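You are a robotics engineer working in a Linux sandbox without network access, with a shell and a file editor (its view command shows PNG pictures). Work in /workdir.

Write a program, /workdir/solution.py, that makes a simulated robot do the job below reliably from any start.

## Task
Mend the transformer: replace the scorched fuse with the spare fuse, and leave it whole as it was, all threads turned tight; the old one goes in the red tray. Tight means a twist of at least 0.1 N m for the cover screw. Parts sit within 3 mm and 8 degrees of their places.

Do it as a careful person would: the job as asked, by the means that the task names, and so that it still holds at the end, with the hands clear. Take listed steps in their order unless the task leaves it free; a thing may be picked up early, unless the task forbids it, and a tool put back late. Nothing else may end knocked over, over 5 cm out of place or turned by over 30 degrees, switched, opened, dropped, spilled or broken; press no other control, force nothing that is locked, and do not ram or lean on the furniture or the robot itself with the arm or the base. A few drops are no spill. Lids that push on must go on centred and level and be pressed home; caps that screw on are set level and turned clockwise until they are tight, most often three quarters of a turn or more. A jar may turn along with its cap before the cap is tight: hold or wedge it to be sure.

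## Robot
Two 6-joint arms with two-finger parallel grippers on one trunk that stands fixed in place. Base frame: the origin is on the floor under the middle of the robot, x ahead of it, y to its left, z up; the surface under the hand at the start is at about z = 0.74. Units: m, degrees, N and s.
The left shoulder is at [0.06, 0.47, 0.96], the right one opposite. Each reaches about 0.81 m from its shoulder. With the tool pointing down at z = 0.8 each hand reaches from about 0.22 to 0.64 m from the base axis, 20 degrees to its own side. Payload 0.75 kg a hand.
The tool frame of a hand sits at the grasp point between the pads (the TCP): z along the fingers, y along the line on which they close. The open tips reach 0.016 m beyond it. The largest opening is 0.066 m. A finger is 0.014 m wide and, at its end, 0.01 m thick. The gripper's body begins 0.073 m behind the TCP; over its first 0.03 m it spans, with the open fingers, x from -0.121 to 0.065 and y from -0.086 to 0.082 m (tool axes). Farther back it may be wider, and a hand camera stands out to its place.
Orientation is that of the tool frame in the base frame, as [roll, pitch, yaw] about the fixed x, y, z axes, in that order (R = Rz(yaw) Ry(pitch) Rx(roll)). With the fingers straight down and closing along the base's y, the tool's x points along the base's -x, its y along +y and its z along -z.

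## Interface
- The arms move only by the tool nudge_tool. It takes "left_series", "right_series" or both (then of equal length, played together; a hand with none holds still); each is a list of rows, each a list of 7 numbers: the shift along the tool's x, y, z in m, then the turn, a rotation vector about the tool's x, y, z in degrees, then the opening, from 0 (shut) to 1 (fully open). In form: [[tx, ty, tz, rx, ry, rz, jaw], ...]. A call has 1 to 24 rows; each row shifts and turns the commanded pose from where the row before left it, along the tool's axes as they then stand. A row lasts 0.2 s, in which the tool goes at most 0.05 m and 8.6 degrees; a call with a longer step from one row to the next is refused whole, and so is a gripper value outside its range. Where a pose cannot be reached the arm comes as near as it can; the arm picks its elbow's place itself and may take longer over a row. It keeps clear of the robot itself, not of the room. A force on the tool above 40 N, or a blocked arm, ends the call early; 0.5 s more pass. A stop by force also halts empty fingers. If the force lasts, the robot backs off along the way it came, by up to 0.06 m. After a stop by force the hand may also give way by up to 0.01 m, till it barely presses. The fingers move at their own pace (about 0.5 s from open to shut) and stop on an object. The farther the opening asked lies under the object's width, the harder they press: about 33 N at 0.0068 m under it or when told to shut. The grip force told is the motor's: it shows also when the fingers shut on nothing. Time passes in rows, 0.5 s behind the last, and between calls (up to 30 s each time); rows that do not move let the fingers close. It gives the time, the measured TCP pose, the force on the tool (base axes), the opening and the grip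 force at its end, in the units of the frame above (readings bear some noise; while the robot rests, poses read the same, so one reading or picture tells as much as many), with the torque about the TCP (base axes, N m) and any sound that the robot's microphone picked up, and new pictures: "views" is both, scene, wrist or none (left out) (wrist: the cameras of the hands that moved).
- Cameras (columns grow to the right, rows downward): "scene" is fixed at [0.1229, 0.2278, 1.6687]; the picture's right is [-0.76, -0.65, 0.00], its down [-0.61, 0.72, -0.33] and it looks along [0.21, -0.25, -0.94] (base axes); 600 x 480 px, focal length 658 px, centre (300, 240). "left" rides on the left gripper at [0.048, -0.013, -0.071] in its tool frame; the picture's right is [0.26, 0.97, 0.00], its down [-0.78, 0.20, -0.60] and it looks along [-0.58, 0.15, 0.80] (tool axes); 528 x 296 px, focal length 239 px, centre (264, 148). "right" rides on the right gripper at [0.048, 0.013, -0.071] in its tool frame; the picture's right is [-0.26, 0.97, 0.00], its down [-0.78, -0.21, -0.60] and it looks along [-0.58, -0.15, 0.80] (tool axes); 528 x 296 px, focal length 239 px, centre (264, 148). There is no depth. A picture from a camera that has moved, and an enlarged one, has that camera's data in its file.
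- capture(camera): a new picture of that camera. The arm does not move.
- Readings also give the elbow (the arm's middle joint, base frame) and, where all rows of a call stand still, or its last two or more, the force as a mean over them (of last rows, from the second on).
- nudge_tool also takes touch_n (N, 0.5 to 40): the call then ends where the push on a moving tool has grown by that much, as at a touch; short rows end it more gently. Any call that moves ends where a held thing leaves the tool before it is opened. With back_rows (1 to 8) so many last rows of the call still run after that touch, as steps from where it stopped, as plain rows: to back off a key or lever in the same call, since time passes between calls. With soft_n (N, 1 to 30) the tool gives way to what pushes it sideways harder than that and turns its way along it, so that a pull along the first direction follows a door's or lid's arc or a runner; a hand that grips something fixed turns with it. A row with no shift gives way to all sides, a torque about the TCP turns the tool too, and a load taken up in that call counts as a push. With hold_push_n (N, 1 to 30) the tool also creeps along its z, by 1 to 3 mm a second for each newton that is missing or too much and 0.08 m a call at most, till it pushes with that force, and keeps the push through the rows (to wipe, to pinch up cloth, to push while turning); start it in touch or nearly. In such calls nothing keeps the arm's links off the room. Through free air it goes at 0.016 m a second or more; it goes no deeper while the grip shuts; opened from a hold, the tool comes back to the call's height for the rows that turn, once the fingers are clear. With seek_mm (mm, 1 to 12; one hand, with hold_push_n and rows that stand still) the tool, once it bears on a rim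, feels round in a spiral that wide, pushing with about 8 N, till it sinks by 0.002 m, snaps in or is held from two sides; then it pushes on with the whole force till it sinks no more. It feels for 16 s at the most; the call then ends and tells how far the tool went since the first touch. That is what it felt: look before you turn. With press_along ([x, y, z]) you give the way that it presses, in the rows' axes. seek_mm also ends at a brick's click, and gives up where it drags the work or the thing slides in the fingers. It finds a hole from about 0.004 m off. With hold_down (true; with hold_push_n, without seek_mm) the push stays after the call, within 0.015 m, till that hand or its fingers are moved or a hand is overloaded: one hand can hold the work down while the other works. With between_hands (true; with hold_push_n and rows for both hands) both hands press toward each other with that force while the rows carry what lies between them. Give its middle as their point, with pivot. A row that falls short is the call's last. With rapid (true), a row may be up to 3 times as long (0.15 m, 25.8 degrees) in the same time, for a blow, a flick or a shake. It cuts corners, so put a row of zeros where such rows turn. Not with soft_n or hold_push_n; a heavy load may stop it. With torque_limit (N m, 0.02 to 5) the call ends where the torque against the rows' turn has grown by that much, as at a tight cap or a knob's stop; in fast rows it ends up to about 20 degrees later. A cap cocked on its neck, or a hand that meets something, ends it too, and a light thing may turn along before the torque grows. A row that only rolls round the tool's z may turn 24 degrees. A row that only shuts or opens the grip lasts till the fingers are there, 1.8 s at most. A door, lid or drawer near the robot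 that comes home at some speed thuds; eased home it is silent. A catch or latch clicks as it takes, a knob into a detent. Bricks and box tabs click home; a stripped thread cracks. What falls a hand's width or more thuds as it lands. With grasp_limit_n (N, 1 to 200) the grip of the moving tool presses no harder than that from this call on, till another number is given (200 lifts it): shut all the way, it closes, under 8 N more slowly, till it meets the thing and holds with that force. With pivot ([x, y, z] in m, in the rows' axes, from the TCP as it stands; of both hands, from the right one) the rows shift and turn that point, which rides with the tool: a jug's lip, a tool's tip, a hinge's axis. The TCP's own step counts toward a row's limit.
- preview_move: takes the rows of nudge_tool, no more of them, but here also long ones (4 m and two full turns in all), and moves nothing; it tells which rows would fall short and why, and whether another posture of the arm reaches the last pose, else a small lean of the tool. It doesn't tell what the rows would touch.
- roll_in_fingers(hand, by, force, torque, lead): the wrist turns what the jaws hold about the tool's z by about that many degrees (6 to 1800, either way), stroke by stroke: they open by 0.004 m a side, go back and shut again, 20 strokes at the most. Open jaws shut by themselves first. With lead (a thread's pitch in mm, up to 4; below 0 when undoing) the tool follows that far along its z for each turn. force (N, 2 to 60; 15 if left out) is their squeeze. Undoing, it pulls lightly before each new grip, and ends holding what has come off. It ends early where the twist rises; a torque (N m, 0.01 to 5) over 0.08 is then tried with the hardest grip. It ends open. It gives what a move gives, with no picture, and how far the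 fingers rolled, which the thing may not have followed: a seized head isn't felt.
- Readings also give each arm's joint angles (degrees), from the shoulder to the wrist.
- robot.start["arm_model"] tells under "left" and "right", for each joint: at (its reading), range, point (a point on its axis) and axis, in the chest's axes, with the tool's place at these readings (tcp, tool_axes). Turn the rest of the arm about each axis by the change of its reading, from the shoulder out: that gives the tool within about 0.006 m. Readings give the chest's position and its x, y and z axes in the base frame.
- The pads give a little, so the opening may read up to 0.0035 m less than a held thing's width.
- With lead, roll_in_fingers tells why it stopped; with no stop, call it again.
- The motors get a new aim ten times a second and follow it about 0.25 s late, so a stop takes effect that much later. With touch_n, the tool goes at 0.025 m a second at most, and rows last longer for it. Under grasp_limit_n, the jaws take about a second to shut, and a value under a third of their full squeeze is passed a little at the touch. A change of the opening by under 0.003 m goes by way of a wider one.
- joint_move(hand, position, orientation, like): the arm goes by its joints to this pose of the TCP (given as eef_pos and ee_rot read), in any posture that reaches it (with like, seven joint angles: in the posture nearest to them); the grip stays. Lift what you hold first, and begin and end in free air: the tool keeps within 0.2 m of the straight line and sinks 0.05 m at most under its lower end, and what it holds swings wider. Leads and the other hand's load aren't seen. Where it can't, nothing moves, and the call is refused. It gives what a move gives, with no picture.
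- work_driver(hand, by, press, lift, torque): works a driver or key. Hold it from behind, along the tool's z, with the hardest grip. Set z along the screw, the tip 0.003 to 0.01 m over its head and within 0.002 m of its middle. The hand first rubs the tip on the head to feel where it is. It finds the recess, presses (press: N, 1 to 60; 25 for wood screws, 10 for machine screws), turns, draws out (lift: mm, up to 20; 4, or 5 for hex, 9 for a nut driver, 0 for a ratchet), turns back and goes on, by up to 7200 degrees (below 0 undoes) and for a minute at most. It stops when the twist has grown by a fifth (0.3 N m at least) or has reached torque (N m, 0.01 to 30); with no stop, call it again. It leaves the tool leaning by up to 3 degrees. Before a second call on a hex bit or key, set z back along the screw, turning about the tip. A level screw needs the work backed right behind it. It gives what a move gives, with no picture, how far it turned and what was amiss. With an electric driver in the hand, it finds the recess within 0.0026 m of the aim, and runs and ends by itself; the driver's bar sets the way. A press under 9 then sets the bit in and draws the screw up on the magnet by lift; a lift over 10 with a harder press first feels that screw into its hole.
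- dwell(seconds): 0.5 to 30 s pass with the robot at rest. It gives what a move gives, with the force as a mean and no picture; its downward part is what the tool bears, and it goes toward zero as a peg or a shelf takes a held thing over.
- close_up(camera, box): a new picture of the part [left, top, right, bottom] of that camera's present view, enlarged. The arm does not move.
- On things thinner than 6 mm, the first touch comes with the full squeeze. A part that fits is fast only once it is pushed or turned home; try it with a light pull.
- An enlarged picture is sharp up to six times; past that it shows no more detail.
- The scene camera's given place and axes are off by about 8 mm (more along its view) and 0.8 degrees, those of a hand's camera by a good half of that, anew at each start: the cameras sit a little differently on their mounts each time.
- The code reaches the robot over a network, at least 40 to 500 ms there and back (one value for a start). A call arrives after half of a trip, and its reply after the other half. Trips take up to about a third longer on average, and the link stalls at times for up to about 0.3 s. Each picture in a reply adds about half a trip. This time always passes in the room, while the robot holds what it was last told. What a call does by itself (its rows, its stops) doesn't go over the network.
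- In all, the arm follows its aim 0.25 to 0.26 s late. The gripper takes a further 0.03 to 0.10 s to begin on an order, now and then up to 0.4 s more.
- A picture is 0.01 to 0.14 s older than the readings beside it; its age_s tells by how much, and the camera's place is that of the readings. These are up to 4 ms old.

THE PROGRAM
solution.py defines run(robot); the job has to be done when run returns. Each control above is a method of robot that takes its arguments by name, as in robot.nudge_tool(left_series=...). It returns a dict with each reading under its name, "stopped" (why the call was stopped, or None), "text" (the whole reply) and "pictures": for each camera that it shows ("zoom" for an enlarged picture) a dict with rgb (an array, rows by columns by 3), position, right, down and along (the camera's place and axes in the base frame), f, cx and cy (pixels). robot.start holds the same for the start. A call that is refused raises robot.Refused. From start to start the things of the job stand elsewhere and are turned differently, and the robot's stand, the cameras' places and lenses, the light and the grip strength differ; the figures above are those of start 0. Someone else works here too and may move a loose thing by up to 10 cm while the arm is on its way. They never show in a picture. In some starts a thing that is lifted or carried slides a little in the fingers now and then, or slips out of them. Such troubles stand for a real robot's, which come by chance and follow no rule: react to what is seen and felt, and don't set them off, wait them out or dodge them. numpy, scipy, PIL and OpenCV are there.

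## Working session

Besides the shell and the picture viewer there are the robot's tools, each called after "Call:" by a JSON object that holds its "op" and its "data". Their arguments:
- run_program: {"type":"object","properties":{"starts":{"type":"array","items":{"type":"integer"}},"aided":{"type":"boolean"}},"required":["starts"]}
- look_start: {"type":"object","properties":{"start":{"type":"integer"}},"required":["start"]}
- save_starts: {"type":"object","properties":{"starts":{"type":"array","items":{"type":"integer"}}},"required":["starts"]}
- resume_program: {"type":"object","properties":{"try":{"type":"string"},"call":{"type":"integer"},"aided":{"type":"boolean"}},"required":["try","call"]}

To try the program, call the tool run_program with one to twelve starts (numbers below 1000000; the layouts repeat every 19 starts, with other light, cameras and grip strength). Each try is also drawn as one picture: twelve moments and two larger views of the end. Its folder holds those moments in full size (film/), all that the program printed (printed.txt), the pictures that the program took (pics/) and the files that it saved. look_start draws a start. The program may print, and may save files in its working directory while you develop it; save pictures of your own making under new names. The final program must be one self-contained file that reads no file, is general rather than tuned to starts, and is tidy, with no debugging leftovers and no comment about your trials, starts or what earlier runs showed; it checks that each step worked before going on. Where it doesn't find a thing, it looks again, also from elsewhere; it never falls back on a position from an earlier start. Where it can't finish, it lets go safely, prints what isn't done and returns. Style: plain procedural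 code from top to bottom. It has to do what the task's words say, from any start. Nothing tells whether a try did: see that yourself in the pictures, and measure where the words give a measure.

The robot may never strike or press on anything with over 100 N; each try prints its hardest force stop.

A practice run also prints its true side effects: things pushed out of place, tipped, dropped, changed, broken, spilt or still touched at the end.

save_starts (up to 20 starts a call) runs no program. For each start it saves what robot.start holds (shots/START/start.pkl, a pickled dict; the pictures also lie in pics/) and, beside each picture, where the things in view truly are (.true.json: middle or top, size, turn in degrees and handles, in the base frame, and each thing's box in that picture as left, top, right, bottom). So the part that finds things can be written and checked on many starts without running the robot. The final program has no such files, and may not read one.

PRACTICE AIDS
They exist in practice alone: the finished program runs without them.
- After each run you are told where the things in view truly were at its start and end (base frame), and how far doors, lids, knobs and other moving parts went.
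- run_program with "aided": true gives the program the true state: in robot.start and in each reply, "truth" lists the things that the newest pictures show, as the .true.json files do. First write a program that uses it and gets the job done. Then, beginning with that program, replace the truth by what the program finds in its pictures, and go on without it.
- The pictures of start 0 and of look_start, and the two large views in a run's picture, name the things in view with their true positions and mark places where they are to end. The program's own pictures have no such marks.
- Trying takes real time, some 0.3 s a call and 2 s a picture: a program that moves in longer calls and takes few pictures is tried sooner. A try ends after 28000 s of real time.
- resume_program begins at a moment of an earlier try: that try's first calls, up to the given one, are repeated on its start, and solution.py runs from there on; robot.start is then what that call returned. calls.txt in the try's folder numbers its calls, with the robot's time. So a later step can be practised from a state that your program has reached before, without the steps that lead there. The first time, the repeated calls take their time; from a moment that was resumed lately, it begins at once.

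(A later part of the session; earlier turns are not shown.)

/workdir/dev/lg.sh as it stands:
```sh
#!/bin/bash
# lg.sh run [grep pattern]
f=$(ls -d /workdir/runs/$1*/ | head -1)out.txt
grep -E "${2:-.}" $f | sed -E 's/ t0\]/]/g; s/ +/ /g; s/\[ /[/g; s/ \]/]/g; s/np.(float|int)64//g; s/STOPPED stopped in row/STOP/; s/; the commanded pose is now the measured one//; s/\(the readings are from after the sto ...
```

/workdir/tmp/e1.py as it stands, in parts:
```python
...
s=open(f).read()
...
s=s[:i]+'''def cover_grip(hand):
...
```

```bash
cd /workdir; cat > dev/lint.py <<'EOF'
import ast,re,builtins
src=open('/workdir/solution.py').read(); t=ast.parse(src)
top={}
for n in t.body:
    if isinstance(n,(ast.FunctionDef,ast.ClassDef)): top[n.name]=n.lineno
    elif isinstance(n,ast.Assign):
        for x in ast.walk(n):
            if isinstance(x,ast.Name) and isinstance(x.ctx,ast.Store): top.setdefault(x.id,n.lineno)
    elif isinstance(n,(ast.Import,ast.ImportFrom)):
        for a in n.names: top[a.asname or a.name]=n.lineno
loads={x.id for x in ast.walk(t) if isinstance(x,ast.Name) and isinstance(x.ctx,ast.Load)}
print('unused top',[k for k in top if k not in loads])
for f in t.body:
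    if isinstance(f,ast.FunctionDef):
        st={x.id for x in ast.walk(f) if isinstance(x,ast.Name) and isinstance(x.ctx,ast.Store)}
        args={a.arg for g in ast.walk(f) if isinstance(g,(ast.FunctionDef,ast.Lambda)) for a in g.args.args+([g.args.kwarg] if g.args.kwarg else [])}
        inner={g.name for g in ast.walk(f) if isinstance(g,ast.FunctionDef) and g is not f}|{h.name for h in ast.walk(f) if isinstance(h,ast.ExceptHandler) and h.name}
        ld={x.id for x in ast.walk(f) if isinstance(x,ast.Name) and isinstance(x.ctx,ast.Load)}
        u=[k for k in (st|args|inner) if k not in ld and k!='_']
        if u: print(f.name,'unused',u)
        und=[k for k in ld if k not in st|args|inner and k not in top and not hasattr(builtins,k) and k!='end']
        if und: print(f.name,'UNDEFINED',und)
keys=set(re.findall(r'S\["([a-z ]+)"\]',src)); print({k:len(re.findall(r'["(, ]%s["=]'%k,src)) for k in keys})
print('max line',max(map(len,src.split('\n'))), 'triple blank', src.count('\n\n\n\n'))
EOF
python3 dev/lint.py; grep -n '#D$' src/*.py | cut -c1-150 | head -60
```

```text
unused top ['run']
{'trunk': 3, 'misses': 5, 'sounds': 4, 'jaw': 6, 'at work': 6, 'zero': 9, 'now': 8, 'ground': 3, 'slack': 6, 'model': 13, 'load': 36, 'snapped': 4, 'origin': 4, 'seat height': 3, 'place': 71, 'home': 4, 'offset': 2, 'rise': 25, 'facing': 2, 'robot': 9, 'lens': 2, 'skew': 3, 'tipped': 4, 'cross': 3, 'mount': 6, 'where': 25, 'drawn': 4, 'hand': 3}
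max line 130 triple blank 1
src/50_arm.py:105:        shorts(hand)  #D
src/50_arm.py:107:            say("STOPPED", S["now"]["stopped"])  #D
src/50_arm.py:130:    note(move=np.degrees([S["slack"][hand], wanted, extra, done]), hand=hand, stretch=stretch(hand, start), F=reading(hand, "force")
src/50_arm.py:176:            say("drawn", gap(start, tool(hand)) * K, st(hand))  #D
src/50_arm.py:221:            say("better", share, better, off(X, Y))  #D
src/50_arm.py:223:    say("locate", share, off(guess, X)); note(model=model, X=X)  #D
src/60_plan.py:54:    say("shortfall", name, distance, S["place"][name][0, 3], S["skew"][hand][:3] * 1e3)  #D
src/60_plan.py:125:    say("parking", max(r[0] for r in rated), len(options))  #D
src/60_plan.py:205:    say("travel", hand, goal[:3, 3], "z", min(T[2, 3] for T in route), "room", max(r[0] for r in routes) + 0.024)  #D
src/65_look.py:28:    say("recognise", name, sorted((round(s[0], 2) for s in seen), reverse=True)[:6], X if X is None else X[:3, 3])  #D
src/65_look.py:31:    note(model=THINGS[name]["model"], X=X)  #D
src/65_look.py:57:            say("mount", hand, share, off(nominal_mount(hand), mount))  #D
src/65_look.py:116:    say("tray filled", 4 * (redness < 0.62 * np.median(redness)).sum(), tr("scorched", "tray"))  #D
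src/65_look.py:135:    note(model=HEAD, X=X, guess=cover @ shift(z=rise), loose=loose, share=share)  #D
src/65_look.py:165:    say("inspect", height * 1e3, offset * 1e3, tr("screw", "cover"))  #D
src/70_screw.py:20:    say("stroke range", max(options))  #D
src/70_screw.py:37:    say("sight", offset * 1e3, S["cross"], tr("screw"))  #D
src/70_screw.py:50:    say("feel", error * 1e3, st(hand))  #D
src/70_screw.py:64:        say("land", off(goal, tool(hand))[:3], st(hand))  #D
src/70_screw.py:82:    say("stroke", gripped, turned, st(hand), tr("screw", "base"))  #D
src/70_screw.py:101:    say("lag", lag, "rise", S["rise"] * 1e3, "TIPPED" * bool(S["tipped"]))  #D
src/75_cover.py:38:    say("cover in hand", share, off(guess, X), st(hand), tr("cover")); note(model=COVER, X=X)  #D
src/75_cover.py:77:    say("offset", off(X, tool(hand) @ S["load"][hand][1]), st(hand))  #D
src/75_cover.py:109:    say("released", tr("cover", "base", "screw"))  #D
src/75_cover.py:162:        say("hanging", hanging * 1e3)  #D
src/75_cover.py:168:            say("hung", tr("screw", "cover", "base"))  #D
src/75_cover.py:171:        say("peck", leaning * 1e3, tr("screw", "cover", "base"))  #D
src/75_cover.py:174:            say("down", leaning * 1e3, tr("screw", "cover", "base"))  #D
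src/75_cover.py:188:    close_view(hand, X[:3, 3], 0.04); note(model=BASE, X=X)  #D
src/75_cover.py:189:    say("seat", X[:3, 3] * 1e3, S["place"]["base"][2, 3] * 1e3, tr("base"))  #D
src/80_fuse.py:28:    say("base", S["place"]["base"][:3, 3], heading(S["place"]["base"]), tr("base"))  #D
src/80_fuse.py:41:        say("at fuse", miss * 1e3, st(hand))  #D
src/80_fuse.py:49:    say("shut", st(hand))  #D
src/80_fuse.py:54:    say("gripped", name, tr(name))  #D
src/80_fuse.py:66:    say("fuse in hand", name, kept, share, off(guess, X), (inv(tool(hand)) @ X)[:3, 3] * 1e3); note(model=PLAIN_FUSE, X=X)  #D
src/80_fuse.py:80:        say("pull", st(hand))  #D
src/80_fuse.py:119:        say("rest", tr("spare", "rest"))  #D
src/80_fuse.py:164:    say("laid", off(X, tool(hand) @ held), st(hand))  #D
src/80_fuse.py:169:    hand_view(hand); say("lies", tr(name))  #D
src/80_fuse.py:179:    say("release", score, lean(T))  #D
src/80_fuse.py:184:    say("over tray", off(T, tool(hand)), st(hand))  #D
src/80_fuse.py:245:    say("relay", score, carrier, pitch, spot if spot is None else spot[:2, 3])  #D
src/80_fuse.py:265:        say("fuse at", off(S["place"]["base"] @ grip, tool(hand) @ held), side, st(hand))  #D
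src/80_fuse.py:274:    along()  #D
src/80_fuse.py:285:        along(); hand_view(hand); say("press", force, tr("spare", "base"))  #D
src/80_fuse.py:317:    say("seated", share, off(seat, X), tr("spare", "base")); note(model=FUSE, X=X)  #D
src/90_run.py:29:    say("hand", S["hand"])  #D
src/90_run.py:70:            say("TROUBLE", step.__name__, trouble, tr("cover", "base", "screw", "spare", "scorched", "tray"))  #D
src/90_run.py:103:        mark(step.__name__)  #D
```

```bash
cd /workdir; for r in 86 87 89 88; do echo == $r; dev/lg.sh 051_start$r 'TROUBLE|STOP|SHORT|shortfall|drawn' 170 | head -16; done; echo; dev/lg.sh 051_start81 'stroke|inspect|lag' 120 | tail -12
```

```text
== 86
20 t46 shortfall base .0 .305 [12.99 4.26 .09]
164 t294 TROUBLE open_transformer the cover meets something on its way down [cover [.33, -.299, .815] y-98 t16] [base [.28, -.211, .768] y-113] [screw [.332, -.292, .838]
203 t357 shortfall rest .005 .241 [15.45 -2.93 -1.1]
207 t364 shortfall rest .0 .262 [9.98 7.46 -1.25]
218 t380 shortfall rest .0 .263 [10.15 8. -.87]
416 t694 STOP 24 (right hand): the held thing left the tool
425 t715 STOP 2 (right hand): the held thing left the tool
432 t729 STOP 11 (right hand): the torque grew by the amount asked
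== 87
20 t46 shortfall base .0 .459 [-.88 2.46 -.]
171 t288 shortfall rest .0 .322 [. . .]
208 t349 STOP 2 (right hand): the force on the tool passed its limit at 40 N 
208 t349 TROUBLE fit_spare the fingers missed the spare fuse [cover [.313, -.232, .767] y-102] [base [.445, -.108, .768] y-117] [screw [.314, -.231, .791] y7] [spare [.31
389 t605 STOP 15 (right hand): the torque grew by the amount asked
== 89
20 t43 shortfall base .0 .279 [-1.92 6.04 -.01]
189 t311 shortfall rest .027 .224 [-2.46 6.37 -.27]
193 t319 shortfall rest .032 .21 [-15.6 3.74 -.63]
199 t328 drawn [7.91 2.12 . .12 .02 .54] F=[-5.2, -8.8, 7.2] Tz=0.06 w=3.9 
200 t330 drawn [22.41 4.35 -.1 .27 .04 .6] F=[-6.2, -7.5, 7.2] Tz=0.04 w=4.0 
201 t331 drawn [34.59 4.8 -.22 .48 .05 .24] F=[-5.4, -8.3, 6.7] Tz=0.02 w=4.0 
207 t338 shortfall rest .0 .249 [-10.9 1.13 -.91]
346 t508 TROUBLE tighten_screw the cover screw is not to be seen [cover [.277, -.302, .772] y-73] [base [.281, -.315, .768] y-73] [screw [.277, -.301, .801] y-93] [spare 
430 t646 STOP 14 (right hand): the torque grew by the amount asked
== 88
20 t50 shortfall base .009 .243 [3.98 2.93 .05]
35 t74 drawn [.21 .4 -.06 -.31 .38 .41] F=[-13.1, -10.6, 23.9] Tz=0.03 w=9.4 
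36 t76 drawn [2.64 1.18 .76 -.65 .93 1.13] F=[-19.1, -14.4, 28.3] Tz=0.03 w=9.4 
37 t77 STOP 3 (right hand): the force on the tool passed its limit at 40 N 
37 t77 drawn [4.98 1.26 1.54 -.87 1.21 1.45] F=[.5, 1.3, .4] Tz=0.07 w=9.4 
38 t78 drawn [4.59 1.26 1.43 -.87 1.2 1.55] F=[-4.7, -3.8, 1.2] Tz=-.02 w=9.4 
39 t80 drawn [6.11 1.75 2.12 -.89 1.38 1.95] F=[-8.5, -6.2, .6] Tz=0.03 w=9.4 
44 t87 shortfall base .009 .244 [4.85 2.64 -.11]
59 t112 drawn [.22 .29 -.05 -.21 .39 .11] F=[-12.2, -11.9, 19.4] Tz=-.05 w=9.4 
60 t113 drawn [2.67 .86 .61 -.44 .85 .82] F=[-17.9, -12.8, 25.7] Tz=-.05 w=9.4 
61 t115 drawn [5.21 1.53 1.16 -.66 1.23 1.14] F=[-21.7, -16.1, 29.3] Tz=0.02 w=9.4 
62 t116 STOP 2 (right hand): the force on the tool passed its limit at 40 N 
62 t116 drawn [5.33 1.31 1.33 -.68 1.41 1.54] F=[-1.5, -1.5, -2.8] Tz=0.02 w=9.4 
63 t117 drawn [5.03 1.01 .94 -.78 1.5 1.64] F=[-6.7, -5.7, -.3] Tz=0.07 w=9.4 
90 t162 STOP 2 (right hand): the force on the tool passed its limit at 40 N 
97 t173 STOP 2 (right hand): the force on the tool passed its limit at 40 N 

459 t764 lag .642 rise .411 
465 t777 stroke True 38.83 F=[-9.2, -7.7, -1.3] Tz=-.02 w=9.4 [screw [.532, -.127, .796] y6] [base [.534, -.141, .768] y
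468 t779 lag 2.83 rise .303 
472 t789 stroke True 44.239 F=[-14.3, -11.7, 8.4] Tz=0.03 w=9.8 [screw [.533, -.126, .796] y-39] [base [.534, -.14, .769
475 t792 lag 2.239 rise .18 
481 t808 stroke True 128.643 F=[-6.1, -4.7, 6.2] Tz=0.14 w=9.0 [screw [.534, -.126, .796] y-125] [base [.535, -.14, .768
484 t812 lag 32.643 rise .18 
491 t825 stroke True 17.474 F=[12.8, 11.1, 4.7] Tz=-.1 w=9.7 [screw [.534, -.126, .796] y-139] [base [.535, -.14, .768] 
494 t826 lag 8.474 rise .132 
499 t838 stroke True 43.949 F=[-15.1, -12.3, 5.7] Tz=0.16 w=9.5 [screw [.535, -.126, .796] y-143] [base [.536, -.14, .76
502 t841 lag 43.949 rise .132 
505 t846 inspect .336 [-.29 .14] [screw [.535, -.126, .796] y-144] [cover [.535, -.126, .772] y-85]
```

```bash
cd /workdir; dev/lg.sh 051_start88 '.' 190 | sed -n '18,90p' | grep -v -E 'locate|recognise|travel'; dev/lg.sh 051_start88 'STOP' 150
```

```text
20 t50 inspect .573 [.41 -.36] [screw [.24, -.211, .796] y-82] [cover [.24, -.211, .772] y-82]
20 t50 shortfall base .009 .243 [3.98 2.93 .05]
25 t57 sight [-.13 -.26] 0 [screw [.24, -.211, .796] y-82]
27 t62 feel .02 F=[1.2, 3.2, 10.7] Tz=0.04 w=25.6 
30 t64 sight [-.1 .04] 0 [screw [.24, -.211, .796] y-82]
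33 t71 land [-1. .2 .7] F=[-2.4, -5.0, 12.1] Tz=0.05 w=25.8 
35 t74 drawn [.21 .4 -.06 -.31 .38 .41] F=[-13.1, -10.6, 23.9] Tz=0.03 w=9.4 
36 t76 drawn [2.64 1.18 .76 -.65 .93 1.13] F=[-19.1, -14.4, 28.3] Tz=0.03 w=9.4 
37 t77 STOP 3 (right hand): the force on the tool passed its limit at 40 N 
37 t77 drawn [4.98 1.26 1.54 -.87 1.21 1.45] F=[.5, 1.3, .4] Tz=0.07 w=9.4 
38 t78 drawn [4.59 1.26 1.43 -.87 1.2 1.55] F=[-4.7, -3.8, 1.2] Tz=-.02 w=9.4 
39 t80 drawn [6.11 1.75 2.12 -.89 1.38 1.95] F=[-8.5, -6.2, .6] Tz=0.03 w=9.4 
44 t87 inspect .612 [.45 -.32] [screw [.24, -.21, .796] y-80] [cover [.24, -.21, .772] y-82]
44 t87 shortfall base .009 .244 [4.85 2.64 -.11]
49 t94 sight [-.04 -.23] 3 [screw [.24, -.21, .796] y-80]
51 t100 feel -.022 F=[.9, 2.4, 10.1] Tz=0.09 w=25.7 
54 t101 sight [-.18 .2] 0 [screw [.24, -.21, .796] y-80]
57 t108 land [-.9 -1.3 1.1] F=[-3.7, -4.0, 9.3] Tz=-.01 w=25.6 
59 t112 drawn [.22 .29 -.05 -.21 .39 .11] F=[-12.2, -11.9, 19.4] Tz=-.05 w=9.4 
60 t113 drawn [2.67 .86 .61 -.44 .85 .82] F=[-17.9, -12.8, 25.7] Tz=-.05 w=9.4 
61 t115 drawn [5.21 1.53 1.16 -.66 1.23 1.14] F=[-21.7, -16.1, 29.3] Tz=0.02 w=9.4 
62 t116 STOP 2 (right hand): the force on the tool passed its limit at 40 N 
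62 t116 drawn [5.33 1.31 1.33 -.68 1.41 1.54] F=[-1.5, -1.5, -2.8] Tz=0.02 w=9.4 
63 t117 drawn [5.03 1.01 .94 -.78 1.5 1.64] F=[-6.7, -5.7, -.3] Tz=0.07 w=9.4 
68 t124 inspect .511 [.38 -.27] [screw [.24, -.21, .796] y-79] [cover [.24, -.21, .772] y-82]
68 t124 stroke range ((0.06425495300806798), (-160), (50))
73 t132 sight [.39 .04] 0 [screw [.24, -.21, .796] y-79]
75 t138 feel .285 F=[.1, -.1, 10.1] Tz=-.1 w=26.1 
78 t139 sight [.5 .19] 0 [screw [.24, -.21, .796] y-79]
80 t144 land [-1.6 1.9 -.9] F=[1.4, .3, 2.8] Tz=0.06 w=26.0 
81 t145 land [.5 1.6 -.4] F=[.2, 1.1, 3.1] Tz=0.05 w=26.0 
83 t150 stroke True -209.496 F=[2.0, -.7, 2.5] Tz=0.02 w=9.2 [screw [.239, -.21, .797] y131 t1] [base [.242, -.223, .769] y-82 t1]
86 t154 sight [.33 -.51] 33 [screw [.24, -.21, .797] y131]
86 t154 lag 3.504 rise .582 
89 t161 land [1. -1.5 1.1] F=[-2.7, -2.4, 11.8] Tz=0.05 w=25.9 
90 t162 STOP 2 (right hand): the force on the tool passed its limit at 40 N 
90 t162 stroke False .0 F=[-.9, .4, -.4] Tz=0.02 w=14.3 [screw [.24, -.21, .797] y131] [base [.242, -.223, .768] y-82]
93 t164 sight [.54 -.99] 33 [screw [.24, -.211, .797] y131]
93 t164 lag .0 rise .582 
96 t172 land [.4 -1.3 1.1] F=[.1, -1.9, 17.2] Tz=-.13 w=26.6 
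97 t173 STOP 2 (right hand): the force on the tool passed its limit at 40 N 
97 t173 stroke False .0 F=[-1.9, -.7, 1.5] Tz=0.01 w=13.6 [screw [.24, -.211, .797] y131] [base [.242, -.225, .768] y-82]
100 t175 sight [.31 -.63] 33 [screw [.24, -.211, .797] y132]
100 t175 lag .0 rise .582 
103 t182 land [.6 -.7 1.1] F=[.7, -1.3, 6.2] Tz=-.05 w=26.9 
105 t187 stroke True -209.698 F=[3.3, .3, 2.2] Tz=0.11 w=9.8 [screw [.24, -.212, .797] y-18] [base [.242, -.225, .769] y-82]
108 t191 sight [.24 -1.03] 66 [screw [.24, -.212, .797] y-18]
108 t191 lag 3.302 rise 1.164 
111 t198 land [1.5 -2. 1.1] F=[-2.7, -5.4, 14.8] Tz=-.06 w=26.4 
37 t77 STOP 3 (right hand): the force on the tool passed its limit at 40 N 
62 t116 STOP 2 (right hand): the force on the tool passed its limit at 40 N 
90 t162 STOP 2 (right hand): the force on the tool passed its limit at 40 N 
97 t173 STOP 2 (right hand): the force on the tool passed its limit at 40 N 
470 t806 STOP 2 (right hand): the force on the tool passed its limit at 40 N 
523 t913 STOP 12 (right hand): the torque grew by the amount asked
550 t971 STOP 15 (right hand): the torque grew by the amount asked
```

Call:
{"op": "run_program", "data": {"starts": [100,101,102,103,104,105,106,107,108,109,110,111], "aided": false}}

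```text
start 100: the program ran to its end; ended at 773 s after 462 calls; force stops 0; side effects: none; picture: runs/052_start100/film.png
truly, at the start (base frame, m): transformer base middle [0.529, -0.142, 0.768], turned -79.0 degrees; blue transformer cover middle [0.526, -0.128, 0.772], turned -79.0 degrees; spare fuse middle [0.369, 0.029, 0.764], turned -69.0 degrees; cover screw middle [0.526, -0.128, 0.796], turned -79.0 degrees; red tray top [0.54, 0.08, 0.744], turned -90.0 degrees; orange screwdriver middle [0.43, -0.324, 0.85], turned -134.0 degrees; wooden fuse rest middle [0.376, 0.012, 0.751], turned -69.0 degrees; wooden tool stand middle [0.433, -0.32, 0.773], turned -128.0 degrees; red tray middle [0.54, 0.08, 0.752], turned -90.0 degrees
truly, at the end (base frame, m): transformer base middle [0.525, -0.149, 0.768], turned -82.0 degrees; blue transformer cover middle [0.523, -0.135, 0.772], turned -82.0 degrees; cover screw middle [0.523, -0.135, 0.796], turned -22.0 degrees; scorched fuse middle [0.541, 0.07, 0.749], turned 142.0 degrees; red tray top [0.54, 0.08, 0.744], turned -90.0 degrees; orange screwdriver middle [0.43, -0.324, 0.85], turned -134.0 degrees; wooden tool stand middle [0.433, -0.32, 0.773], turned -128.0 degrees
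open_transformer: the cover slipped out of the fingers

start 101: the program ran to its end; ended at 854 s after 552 calls; force stops 0; side effects: none; picture: runs/052_start101/film.png
truly, at the start (base frame, m): transformer base middle [0.356, -0.281, 0.768], turned -75.0 degrees; blue transformer cover middle [0.353, -0.268, 0.772], turned -75.0 degrees; spare fuse middle [0.402, 0.047, 0.764], turned -105.0 degrees; cover screw middle [0.353, -0.268, 0.796], turned -75.0 degrees; red tray top [0.451, -0.096, 0.744], turned -19.0 degrees; orange screwdriver middle [0.506, -0.328, 0.85], turned -71.0 degrees; wooden fuse rest middle [0.398, 0.03, 0.751], turned -105.0 degrees; wooden tool stand middle [0.504, -0.323, 0.773], turned -65.0 degrees; red tray middle [0.451, -0.096, 0.752], turned -19.0 degrees
truly, at the end (base frame, m): transformer base middle [0.364, -0.286, 0.768], turned -79.0 degrees; blue transformer cover middle [0.362, -0.273, 0.772], turned -79.0 degrees; spare fuse middle [0.368, -0.308, 0.772], turned -79.0 degrees; cover screw middle [0.361, -0.273, 0.796], turned 76.0 degrees; scorched fuse middle [0.451, -0.096, 0.749], turned -136.0 degrees; red tray top [0.451, -0.096, 0.744], turned -19.0 degrees; orange screwdriver middle [0.506, -0.328, 0.85], turned -71.0 degrees; wooden tool stand middle [0.504, -0.323, 0.773], turned -65.0 degrees; brown mailer right inner wall middle [0.395, 0.581, 0.741], turned to 0.0 degrees (shut 90.0, open 0.0); brown mailer right wall top middle [0.395, 0.62, 0.741], turned to 0.0 degrees (shut 90.0, open 0.0); cream cord switch middle [0.52, 0.5, 0.748], turned -20.0 degrees; brown mailer right front ear middle [0.298, 0.672, 0.741], turned to -0.0 degrees (shut 90.0, open 0.0); red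 tray middle [0.451, -0.096, 0.752], turned -19.0 degrees
truly, parts that move: brown mailer right inner wall turns from 90 (shut) to 0 (open) degrees: 0 at the start, 0 to 0 on the way, 0 at the end; brown mailer right wall top turns from 90 (shut) to 0 (open) degrees: 0 at the start, 0 to 0 on the way, 0 at the end; brown mailer right front ear turns from 90 (shut) to 0 (open) degrees: -0 at the start, -0 to -0 on the way, -0 at the end

start 102: the program ran to its end; ended at 676 s after 419 calls; force stops 0; side effects: none; picture: runs/052_start102/film.png
truly, at the start (base frame, m): transformer base middle [0.514, -0.155, 0.768], turned -154.0 degrees; blue transformer cover middle [0.526, -0.149, 0.772], turned -154.0 degrees; spare fuse middle [0.437, 0.012, 0.764], turned -83.0 degrees; cover screw middle [0.526, -0.149, 0.796], turned -154.0 degrees; red tray top [0.54, 0.03, 0.744], turned -90.0 degrees; orange screwdriver middle [0.41, -0.33, 0.85], turned -101.0 degrees; wooden fuse rest middle [0.44, -0.005, 0.751], turned -83.0 degrees; wooden tool stand middle [0.411, -0.325, 0.773], turned -95.0 degrees; red tray middle [0.54, 0.03, 0.752], turned -90.0 degrees
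truly, at the end (base frame, m): transformer base middle [0.506, -0.152, 0.768], turned -158.0 degrees; blue transformer cover middle [0.519, -0.147, 0.772], turned -159.0 degrees; spare fuse middle [0.486, -0.16, 0.772], turned -158.0 degrees; cover screw middle [0.519, -0.147, 0.796], turned -81.0 degrees; scorched fuse middle [0.548, 0.037, 0.749], turned -133.0 degrees; red tray top [0.54, 0.03, 0.744], turned -90.0 degrees; orange screwdriver middle [0.41, -0.33, 0.85], turned -101.0 degrees; wooden tool stand middle [0.411, -0.325, 0.773], turned -95.0 degrees

start 103: the program ran to its end; ended at 795 s after 437 calls; force stops 0; side effects: none; picture: runs/052_start103/film.png
truly, at the start (base frame, m): transformer base middle [0.295, -0.054, 0.768], turned -95.0 degrees; blue transformer cover middle [0.296, -0.04, 0.772], turned -95.0 degrees; spare fuse middle [0.425, 0.104, 0.764], turned -76.0 degrees; cover screw middle [0.296, -0.04, 0.796], turned -95.0 degrees; red tray top [0.412, -0.072, 0.744], turned 70.0 degrees; orange screwdriver middle [0.376, -0.316, 0.85], turned -84.0 degrees; red tray middle [0.412, -0.072, 0.752], turned 70.0 degrees; wooden fuse rest middle [0.43, 0.087, 0.751], turned -76.0 degrees; wooden tool stand middle [0.375, -0.311, 0.773], turned -78.0 degrees
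truly, at the end (base frame, m): transformer base middle [0.295, -0.061, 0.768], turned -96.0 degrees; blue transformer cover middle [0.296, -0.048, 0.772], turned -96.0 degrees; spare fuse middle [0.292, -0.084, 0.772], turned -96.0 degrees; cover screw middle [0.296, -0.047, 0.796], turned -8.0 degrees; scorched fuse middle [0.42, -0.067, 0.749], turned -131.0 degrees; orange screwdriver middle [0.376, -0.316, 0.85], turned -84.0 degrees; wooden tool stand middle [0.375, -0.311, 0.773], turned -78.0 degrees; wooden fuse rest middle [0.43, 0.087, 0.751], turned -76.0 degrees

start 104: the program ran to its end; ended at 634 s after 425 calls; force stops 0; side effects: none; picture: runs/052_start104/film.png
truly, at the start (base frame, m): transformer base middle [0.314, -0.186, 0.768], turned -79.0 degrees; blue transformer cover middle [0.312, -0.173, 0.772], turned -79.0 degrees; spare fuse middle [0.265, 0.098, 0.764], turned -105.0 degrees; cover screw middle [0.312, -0.173, 0.796], turned -79.0 degrees; red tray top [0.404, 0.005, 0.744], turned -35.0 degrees; red tray middle [0.404, 0.005, 0.752], turned -35.0 degrees; wooden fuse rest middle [0.261, 0.08, 0.751], turned -105.0 degrees; orange screwdriver middle [0.291, -0.383, 0.85], turned -68.0 degrees; wooden tool stand middle [0.289, -0.378, 0.773], turned -62.0 degrees; transformer leaflet middle [0.659, -0.129, 0.873], turned -82.0 degrees
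truly, at the end (base frame, m): transformer base middle [0.315, -0.183, 0.768], turned -80.0 degrees; blue transformer cover middle [0.312, -0.17, 0.772], turned -80.0 degrees; spare fuse middle [0.318, -0.205, 0.772], turned -80.0 degrees; cover screw middle [0.312, -0.169, 0.796], turned -11.0 degrees; scorched fuse middle [0.406, 0.011, 0.749], turned -125.0 degrees; orange screwdriver middle [0.291, -0.383, 0.85], turned -68.0 degrees; wooden tool stand middle [0.289, -0.378, 0.773], turned -62.0 degrees; wooden fuse rest middle [0.26, 0.08, 0.751], turned -105.0 degrees

start 105: the program ran to its end; ended at 676 s after 398 calls; force stops 0; side effects: none; picture: runs/052_start105/film.png
truly, at the start (base frame, m): transformer base middle [0.283, -0.21, 0.768], turned -112.0 degrees; blue transformer cover middle [0.288, -0.197, 0.772], turned -112.0 degrees; spare fuse middle [0.244, -0.001, 0.764], turned -100.0 degrees; cover screw middle [0.288, -0.197, 0.796], turned -112.0 degrees; red tray top [0.347, -0.044, 0.744], turned -88.0 degrees; orange screwdriver middle [0.295, -0.407, 0.85], turned -113.0 degrees; red tray middle [0.347, -0.044, 0.752], turned -88.0 degrees; wooden fuse rest middle [0.242, -0.019, 0.751], turned -100.0 degrees; wooden tool stand middle [0.297, -0.402, 0.773], turned -107.0 degrees; transformer leaflet middle [0.599, -0.066, 0.873], turned -98.0 degrees
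truly, at the end (base frame, m): transformer base middle [0.286, -0.202, 0.768], turned -114.0 degrees; blue transformer cover middle [0.292, -0.19, 0.772], turned -114.0 degrees; spare fuse middle [0.277, -0.222, 0.772], turned -114.0 degrees; cover screw middle [0.292, -0.189, 0.796], turned -34.0 degrees; scorched fuse middle [0.35, -0.042, 0.749], turned -125.0 degrees; red tray top [0.347, -0.044, 0.744], turned -88.0 degrees; orange screwdriver middle [0.295, -0.407, 0.85], turned -113.0 degrees; wooden tool stand middle [0.297, -0.402, 0.773], turned -107.0 degrees; brown mailer right inner wall middle [0.295, 0.631, 0.741], turned to 0.0 degrees (shut 90.0, open 0.0); brown mailer right wall top middle [0.295, 0.67, 0.741], turned to 0.0 degrees (shut 90.0, open 0.0)
truly, parts that move: brown mailer right inner wall turns from 90 (shut) to 0 (open) degrees: 0 at the start, 0 to 0 on the way, 0 at the end; brown mailer right wall top turns from 90 (shut) to 0 (open) degrees: 0 at the start, 0 to 0 on the way, 0 at the end

start 106: the program ran to its end; ended at 790 s after 436 calls; force stops 0; side effects: none; picture: runs/052_start106/film.png
truly, at the start (base frame, m): transformer base middle [0.451, -0.101, 0.768], turned -116.0 degrees; blue transformer cover middle [0.457, -0.089, 0.772], turned -116.0 degrees; spare fuse middle [0.34, 0.084, 0.764], turned -98.0 degrees; cover screw middle [0.457, -0.089, 0.796], turned -116.0 degrees; red tray top [0.321, -0.056, 0.744], turned 91.0 degrees; orange screwdriver middle [0.464, -0.275, 0.85], turned -129.0 degrees; wooden fuse rest middle [0.339, 0.066, 0.751], turned -98.0 degrees; wooden tool stand middle [0.467, -0.271, 0.773], turned -123.0 degrees; red tray middle [0.321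, -0.056, 0.752], turned 91.0 degrees; transformer leaflet middle [0.695, -0.025, 0.873], turned -73.0 degrees
truly, at the end (base frame, m): transformer base middle [0.45, -0.104, 0.768], turned -118.0 degrees; blue transformer cover middle [0.457, -0.091, 0.772], turned -118.0 degrees; spare fuse middle [0.44, -0.124, 0.772], turned -118.0 degrees; cover screw middle [0.457, -0.091, 0.796], turned -45.0 degrees; scorched fuse middle [0.325, -0.053, 0.749], turned -120.0 degrees; red tray top [0.321, -0.056, 0.744], turned 91.0 degrees; orange screwdriver middle [0.464, -0.275, 0.85], turned -129.0 degrees; wooden tool stand middle [0.467, -0.271, 0.773], turned -123.0 degrees; wooden fuse rest middle [0.339, 0.066, 0.751], turned -98.0 degrees; red tray middle [0.321, -0.056, 0.752], turned 91.0 degrees

start 107: the program ran to its end; ended at 1185 s after 592 calls; force stops 1, the hardest at 40 N; side effects: none; picture: runs/052_start107/film.png
truly, at the start (base frame, m): transformer base middle [0.242, -0.225, 0.768], turned -82.0 degrees; blue transformer cover middle [0.24, -0.211, 0.772], turned -82.0 degrees; spare fuse middle [0.319, 0.141, 0.764], turned -111.0 degrees; cover screw middle [0.24, -0.211, 0.796], turned -82.0 degrees; red tray top [0.351, -0.036, 0.744], turned -117.0 degrees; red tray middle [0.351, -0.036, 0.752], turned -117.0 degrees; orange screwdriver middle [0.404, -0.3, 0.85], turned -73.0 degrees; wooden fuse rest middle [0.313, 0.124, 0.751], turned -111.0 degrees; wooden tool stand middle [0.402, -0.295, 0.773], turned -67.0 degrees; transformer leaflet middle [0.609, -0.085, 0.873], turned -93.0 degrees
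truly, at the end (base frame, m): transformer base middle [0.246, -0.222, 0.768], turned -83.0 degrees; blue transformer cover middle [0.244, -0.208, 0.772], turned -83.0 degrees; spare fuse middle [0.248, -0.245, 0.772], turned 97.0 degrees; cover screw middle [0.244, -0.208, 0.796], turned 64.0 degrees; scorched fuse middle [0.35, -0.034, 0.749], turned -128.0 degrees; red tray top [0.351, -0.036, 0.744], turned -117.0 degrees; orange screwdriver middle [0.404, -0.3, 0.85], turned -73.0 degrees; wooden tool stand middle [0.402, -0.295, 0.773], turned -67.0 degrees; wooden fuse rest middle [0.313, 0.124, 0.751], turned -111.0 degrees

start 108: the program ran to its end; ended at 990 s after 585 calls; force stops 1, the hardest at 40 N; side effects: none; picture: runs/052_start108/film.png
truly, at the start (base frame, m): transformer base middle [0.283, -0.315, 0.768], turned -72.0 degrees; blue transformer cover middle [0.279, -0.302, 0.772], turned -72.0 degrees; spare fuse middle [0.224, -0.074, 0.764], turned -97.0 degrees; red tray top [0.44, -0.02, 0.744], turned -90.0 degrees; wooden fuse rest middle [0.223, -0.092, 0.751], turned -97.0 degrees; orange screwdriver middle [0.445, -0.488, 0.85], turned -122.0 degrees; red tray middle [0.44, -0.02, 0.752], turned -90.0 degrees; wooden tool stand middle [0.448, -0.483, 0.773], turned -116.0 degrees; transformer leaflet middle [0.649, -0.125, 0.873], turned -77.0 degrees
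truly, at the end (base frame, m): transformer base middle [0.286, -0.319, 0.768], turned -71.0 degrees; blue transformer cover middle [0.373, -0.258, 0.767], turned -72.0 degrees; spare fuse middle [0.293, -0.342, 0.772], turned -71.0 degrees; cover screw middle [0.369, -0.259, 0.798], turned 52.0 degrees; scorched fuse middle [0.444, -0.011, 0.749], turned -129.0 degrees; red tray top [0.44, -0.02, 0.744], turned -90.0 degrees; orange screwdriver middle [0.445, -0.488, 0.85], turned -122.0 degrees; wooden tool stand middle [0.448, -0.483, 0.773], turned -116.0 degrees; brown mailer right inner wall middle [0.345, 0.581, 0.741], turned to 0.0 degrees (shut 90.0, open 0.0); cream cord switch middle [0.47, 0.5, 0.748], turned -20.0 degrees; wooden fuse rest middle [0.254, -0.089, 0.751], turned -96.0 degrees; brown mailer right wall top middle [0.345, 0.62, 0.741], turned to 0.0 degrees (shut 90.0, open 0.0); brown mailer right front ear middle [0.248, 0.672, 0.741], turned to -0.0 degrees (shut 90.0, open 0.0); brown mailer right outer wall middle [0.345, 0.66, 0.741], turned to -0.0 degrees (shut 90.0, open 0.0)
truly, parts that move: brown mailer right inner wall turns from 90 (shut) to 0 (open) degrees: 0 at the start, 0 to 0 on the way, 0 at the end; brown mailer right wall top turns from 90 (shut) to 0 (open) degrees: 0 at the start, 0 to 0 on the way, 0 at the end; brown mailer right front ear turns from 90 (shut) to 0 (open) degrees: -0 at the start, -0 to -0 on the way, -0 at the end; brown mailer right outer wall turns from 90 (shut) to 0 (open) degrees: -0 at the start, -0 to -0 on the way, -0 at the end
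open_transformer: the cover slipped out of the fingers
close_transformer: the cover screw is not to be seen
close_transformer: the cover screw is not to be seen
close_transformer: the cover screw is not to be seen
close_transformer: the cover screw is not to be seen
close_transformer: the cover screw is not to be seen
close_transformer: the cover screw is not to be seen
Not done: put the cover back; tighten the cover screw; leave the transformer facing as it did

start 109: the program ran to its end; ended at 924 s after 487 calls; force stops 0; side effects: none; picture: runs/052_start109/film.png
truly, at the start (base frame, m): transformer base middle [0.408, -0.093, 0.768], turned -114.0 degrees; blue transformer cover middle [0.414, -0.08, 0.772], turned -114.0 degrees; spare fuse middle [0.403, 0.129, 0.764], turned -84.0 degrees; cover screw middle [0.414, -0.08, 0.796], turned -114.0 degrees; red tray top [0.274, 0.178, 0.744], turned -1.0 degrees; orange screwdriver middle [0.43, -0.301, 0.85], turned -122.0 degrees; wooden tool stand middle [0.433, -0.296, 0.773], turned -116.0 degrees; red tray middle [0.274, 0.178, 0.752], turned -1.0 degrees; transformer leaflet middle [0.674, -0.037, 0.873], turned -109.0 degrees; wooden fuse rest middle [0.406, 0.111, 0.751], turned -84.0 degrees
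truly, at the end (base frame, m): transformer base middle [0.404, -0.097, 0.768], turned -117.0 degrees; blue transformer cover middle [0.41, -0.084, 0.772], turned -117.0 degrees; spare fuse middle [0.393, -0.118, 0.772], turned -117.0 degrees; cover screw middle [0.41, -0.084, 0.796], turned -66.0 degrees; red tray top [0.274, 0.178, 0.744], turned -1.0 degrees; orange screwdriver middle [0.43, -0.301, 0.85], turned -122.0 degrees; wooden tool stand middle [0.433, -0.296, 0.773], turned -116.0 degrees; red tray middle [0.274, 0.178, 0.752], turned -1.0 degrees; wooden fuse rest middle [0.406, 0.111, 0.751], turned -84.0 degrees

start 110: the program ran to its end; ended at 884 s after 509 calls; force stops 0; side effects: none; picture: runs/052_start110/film.png
truly, at the start (base frame, m): transformer base middle [0.338, -0.156, 0.768], turned -155.0 degrees; blue transformer cover middle [0.351, -0.15, 0.772], turned -155.0 degrees; spare fuse middle [0.23, 0.092, 0.764], turned -98.0 degrees; cover screw middle [0.351, -0.15, 0.796], turned -155.0 degrees; red tray top [0.37, -0.002, 0.744], turned 8.0 degrees; orange screwdriver middle [0.39, -0.296, 0.85], turned -127.0 degrees; wooden tool stand middle [0.393, -0.291, 0.773], turned -121.0 degrees; red tray middle [0.37, -0.002, 0.752], turned 8.0 degrees; transformer leaflet middle [0.585, -0.172, 0.873], turned -83.0 degrees; wooden fuse rest middle [0.228, 0.074, 0.751], turned -98.0 degrees
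truly, at the end (base frame, m): transformer base middle [0.335, -0.141, 0.768], turned -160.0 degrees; blue transformer cover middle [0.348, -0.136, 0.772], turned -160.0 degrees; cover screw middle [0.348, -0.136, 0.796], turned -83.0 degrees; scorched fuse middle [0.377, -0.002, 0.749], turned -122.0 degrees; red tray top [0.37, -0.002, 0.744], turned 7.0 degrees; orange screwdriver middle [0.39, -0.296, 0.85], turned -127.0 degrees; wooden tool stand middle [0.393, -0.291, 0.773], turned -121.0 degrees; wooden fuse rest middle [0.229, 0.072, 0.751], turned -97.0 degrees; cream cord switch middle [0.42, 0.6, 0.748], turned -20.0 degrees; transformer leaflet middle [0.585, -0.172, 0.873], turned -83.0 degrees
truly, parts that move: brown mailer right inner wall turns from 90 (shut) to 0 (open) degrees: 0 at the start, 0 to 0 on the way, 0 at the end

start 111: the program ran to its end; ended at 1007 s after 575 calls; force stops 8, the hardest at 53 N; side effects: none; picture: runs/052_start111/film.png
truly, at the start (base frame, m): transformer base middle [0.228, -0.049, 0.768], turned -83.0 degrees; blue transformer cover middle [0.226, -0.035, 0.772], turned -83.0 degrees; spare fuse middle [0.382, 0.231, 0.764], turned -110.0 degrees; cover screw middle [0.226, -0.035, 0.796], turned -83.0 degrees; red tray top [0.371, 0.047, 0.744], turned -148.0 degrees; orange screwdriver middle [0.299, -0.253, 0.85], turned -77.0 degrees; wooden fuse rest middle [0.376, 0.213, 0.751], turned -110.0 degrees; wooden tool stand middle [0.298, -0.248, 0.773], turned -71.0 degrees; red tray middle [0.371, 0.047, 0.752], turned -148.0 degrees; transformer leaflet middle [0.602, 0.091, 0.873], turned -96.0 degrees
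truly, at the end (base frame, m): transformer base middle [0.227, -0.042, 0.768], turned -81.0 degrees; blue transformer cover middle [0.224, -0.028, 0.772], turned -81.0 degrees; cover screw middle [0.224, -0.028, 0.796], turned 15.0 degrees; scorched fuse middle [0.374, 0.045, 0.749], turned -55.0 degrees; red tray top [0.371, 0.047, 0.744], turned -148.0 degrees; orange screwdriver middle [0.299, -0.253, 0.85], turned -77.0 degrees; wooden tool stand middle [0.298, -0.248, 0.773], turned -71.0 degrees; wooden fuse rest middle [0.377, 0.213, 0.751], turned -110.0 degrees
fit_spare: the base is not where it was
fit_spare: the spare fuse did not snap in
close_transformer: the cover slipped out of the fingers
```

View /workdir/runs/052_start109/film.png

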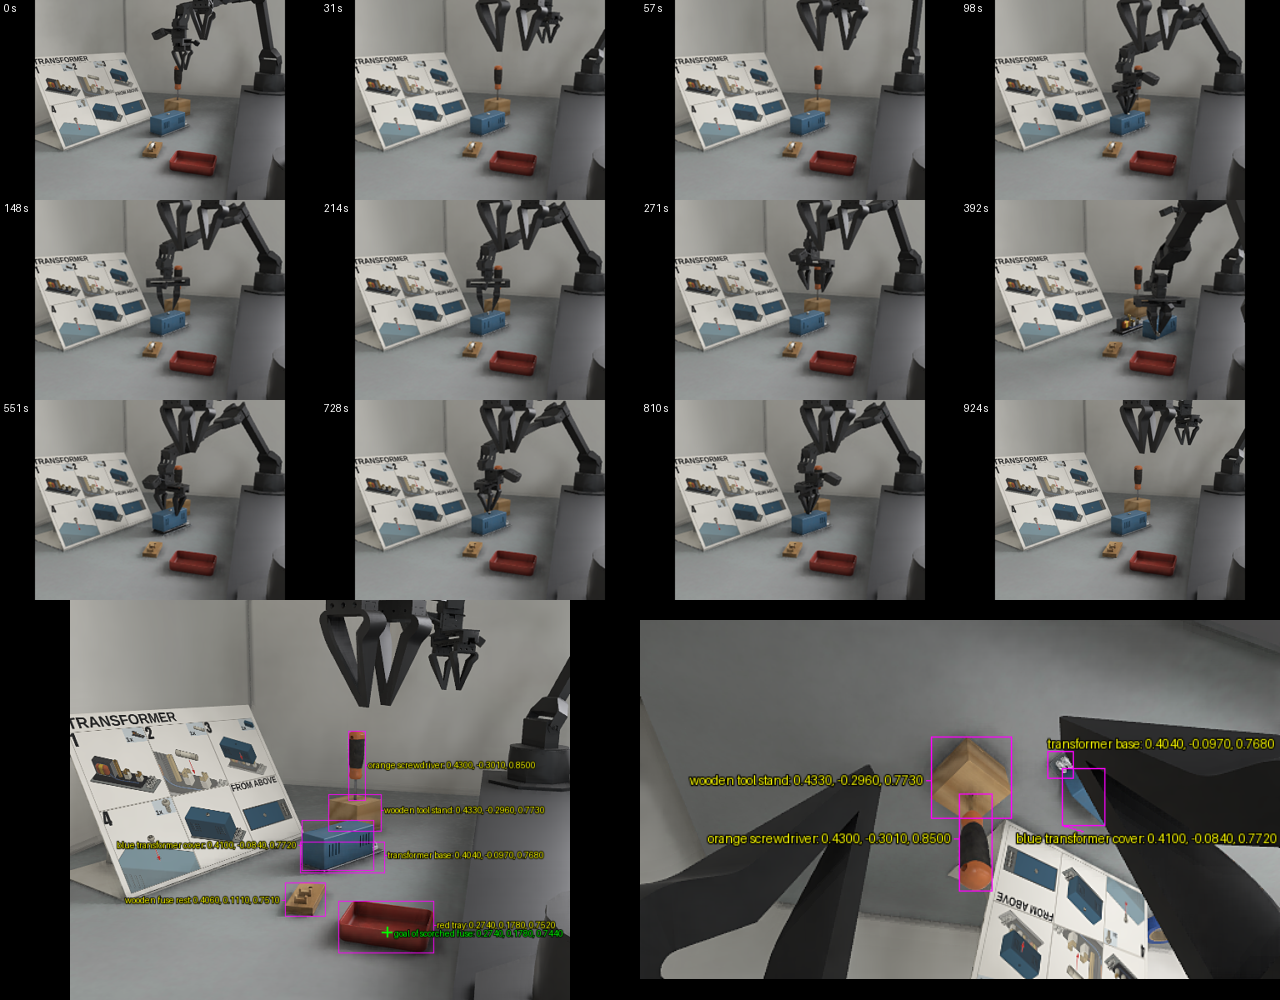

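```bash
cd /workdir; ls runs/052_start108 runs/052_start108/film; ls runs/052_start108/pics | wc -l; grep -n -i -E 'left the tool|thud|heard' runs/052_start108/calls.txt | cut -c1-200 | head; sed -n '150,185p' runs/052_start108/calls.txt | cut -c1-150
```

```text
runs/052_start108:
calls.txt
film
film.png
pics
printed.txt
solution.py

runs/052_start108/film:
00_0s.png
01_34s.png
02_83s.png
03_128s.png
04_181s.png
05_255s.png
06_318s.png
07_427s.png
08_599s.png
09_740s.png
10_867s.png
11_990s.png
452
150 295.6 s nudge_tool
151 297.3 s nudge_tool
152 298.7 s nudge_tool
153 300.2 s nudge_tool
154 300.6 s capture
155 302.3 s nudge_tool
156 302.6 s capture
157 304.7 s nudge_tool
158 306.4 s nudge_tool
159 306.8 s capture
160 317.9 s nudge_tool
161 318.2 s capture
162 319.8 s nudge_tool
163 321.0 s nudge_tool
164 322.3 s nudge_tool
165 324.4 s nudge_tool
166 324.8 s capture
167 326.9 s nudge_tool
168 327.2 s capture
169 329.1 s nudge_tool
170 329.5 s capture
171 332.6 s nudge_tool
172 334.2 s nudge_tool
173 334.6 s capture
174 336.1 s nudge_tool
175 338.1 s nudge_tool
176 338.5 s capture
177 341.0 s nudge_tool
178 341.3 s capture
179 344.6 s nudge_tool
180 345.0 s capture
181 345.8 s capture
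182 348.0 s nudge_tool
183 348.4 s capture
184 350.1 s nudge_tool
185 350.4 s capture
```

```bash
cd /workdir; cat > dev/mont.py <<'EOF'
import sys,glob,cv2,numpy as np
run,cols,scale=sys.argv[1],int(sys.argv[2]),float(sys.argv[3])
d=glob.glob(f'/workdir/runs/{run}*/')[0]
ims=[]
for n in sys.argv[4:]:
    for f in sorted(glob.glob(f'{d}pics/{int(n):03d}_*.png')):
        im=cv2.imread(f); im=cv2.resize(im,(int(528*scale),int(296*scale)),interpolation=cv2.INTER_AREA)
        cv2.putText(im,f.split('/')[-1][:-4],(4,14),0,0.45,(0,255,255),1); ims.append(im)
while len(ims)%cols: ims.append(ims[0]*0)
cv2.imwrite('/workdir/tmp/v.png',np.vstack([np.hstack(ims[i:i+cols]) for i in range(0,len(ims),cols)]))
EOF
ls runs/052_start109/pics | grep png | tr '\n' ' ' | cut -c1-2200; echo; python3 - <<'EOF'
import glob,cv2,numpy as np
for f in sorted(glob.glob('/workdir/runs/052_start109/pics/*.png')):
    im=cv2.imread(f).astype(int); red=((im[...,2]-im[...,1]>40)&(im[...,2]>1.8*im[...,1])).mean()
    if red>0.03: print(f[-15:],round(red,3),end='; ')
EOF
echo; ls runs/052_start108/pics | grep png | tr '\n' ' ' | sed 's/_right.png/r/g; s/_zoom.png/z/g; s/_left.png/l/g; s/_scene.png/s/g'
```

```text
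000_left.png 000_right.png 000_scene.png 006_scene.png 008_left.png 011_left.png 015_right.png 018_right.png 023_right.png 025_scene.png 027_left.png 030_left.png 034_right.png 036_right.png 041_right.png 043_right.png 044_zoom.png 047_right.png 049_right.png 050_zoom.png 055_right.png 056_zoom.png 065_right.png 066_zoom.png 075_right.png 076_zoom.png 084_right.png 085_zoom.png 094_right.png 095_zoom.png 102_right.png 103_zoom.png 112_right.png 113_zoom.png 123_right.png 124_zoom.png 131_right.png 132_zoom.png 143_right.png 144_zoom.png 152_right.png 153_zoom.png 161_right.png 162_zoom.png 164_right.png 165_zoom.png 168_right.png 170_right.png 172_right.png 175_right.png 177_right.png 180_right.png 183_right.png 186_right.png 188_right.png 190_right.png 193_right.png 196_right.png 199_right.png 201_right.png 202_right.png 204_right.png 206_right.png 208_zoom.png 211_zoom.png 219_right.png 226_right.png 230_left.png 232_left.png 234_left.png 237_left.png 239_zoom.png 242_zoom.png 252_right.png 255_right.png 256_right.png 258_right.png 260_right.png 262_right.png 264_zoom.png 266_zoom.png 268_zoom.png 271_zoom.png 274_zoom.png 275_right.png 277_right.png 279_right.png 293_right.png 295_right.png 296_right.png 297_zoom.png 299_right.png 301_right.png 302_right.png 305_right.png 307_right.png 309_right.png 311_right.png 314_right.png 317_right.png 319_right.png 322_right.png 324_right.png 329_right.png 331_right.png 333_right.png 334_zoom.png 343_right.png 344_zoom.png 347_zoom.png 351_right.png 353_zoom.png 365_right.png 367_zoom.png 379_right.png 381_zoom.png 387_right.png 389_zoom.png 401_right.png 402_zoom.png 405_right.png 406_zoom.png 409_right.png 411_right.png 413_right.png 414_zoom.png 417_right.png 419_right.png 420_zoom.png 424_right.png 425_zoom.png 433_right.png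 434_zoom.png 442_right.png 443_zoom.png 449_right.png 450_zoom.png 456_right.png 457_zoom.png 464_right.png 465_zoom.png 472_right.png 473_zoom.png 479_right.png 480_zoom.png 487_right.png 488_zoom.png 495_right.png 496_zoom.png 504_right.png 505_zoom.png 514_right.png 515_zoom.png 521_right.png 522_zoom.png 531_right.png 532_zoom.png 534_right.png 535_zoom.png 

s/219_right.png 0.039; s/226_right.png 0.047; 
000l 000r 000s 006s 008l 011l 015r 018r 023r 025r 026z 030r 032r 033z 038r 039z 049r 050z 061r 062z 070r 071z 082r 083z 092r 093z 100r 101z 111r 112z 120r 121z 129r 130z 140r 141z 151r 152z 155r 156z 158r 161r 163r 166r 168r 175r 177r 180r 186r 188r 191r 194r 199r 201r 203r 206r 210r 212r 214r 215r 217r 219r 221z 229r 236r 238r 240r 251r 253r 255r 257r 258r 261r 263s 265l 267l 270r 272r 276r 278r 280r 282r 284z 286z 288z 291z 294z 295r 298r 300r 315r 317r 318r 319z 321r 323r 324r 326r 328r 331r 333r 335r 338r 340r 343r 345r 348r 350r 352r 353z 357r 360r 362r 364r 367r 370r 372r 375r 376r 378r 380r 382r 384r 388r 391r 393r 396r 398r 402r 404r 406r 407z 410r 415r 417r 420r 423r 426r 428r 430r 431r 433r 435r 437r 439r 441r 444r 447r 450r 452r 455r 457r 459r 460z 463r 469r 471r 473r 476r 479r 481r 483r 484r 486r 488r 490r 492r 494r 497r 500r 503r 505r 508r 510r 512r 513z 516r 521r 523r 526r 529r 532r 534r 536r 537r 539r 541r 543r 545r 547r 550r 552r 555r 557r 561r 563r 565r 566z 569r 574r 576r 578r 581r 584r 587r 589r 590r 592r 594r 596r 598r 600r 603r 605r 608r 610r 613r 615r 617r 618z 622r 627r 629r 631r 634r 637r 
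```

```bash
cd /workdir; python3 dev/mont.py 052_start109 3 0.8 219 226 230 232 242 252 && cp tmp/v.png tmp/v1.png; python3 dev/mont.py 052_start108 4 0.62 163 166 168 175 177 180 186 188 191 194 199 201 335 338 352 353
```

```text
(no output)
```

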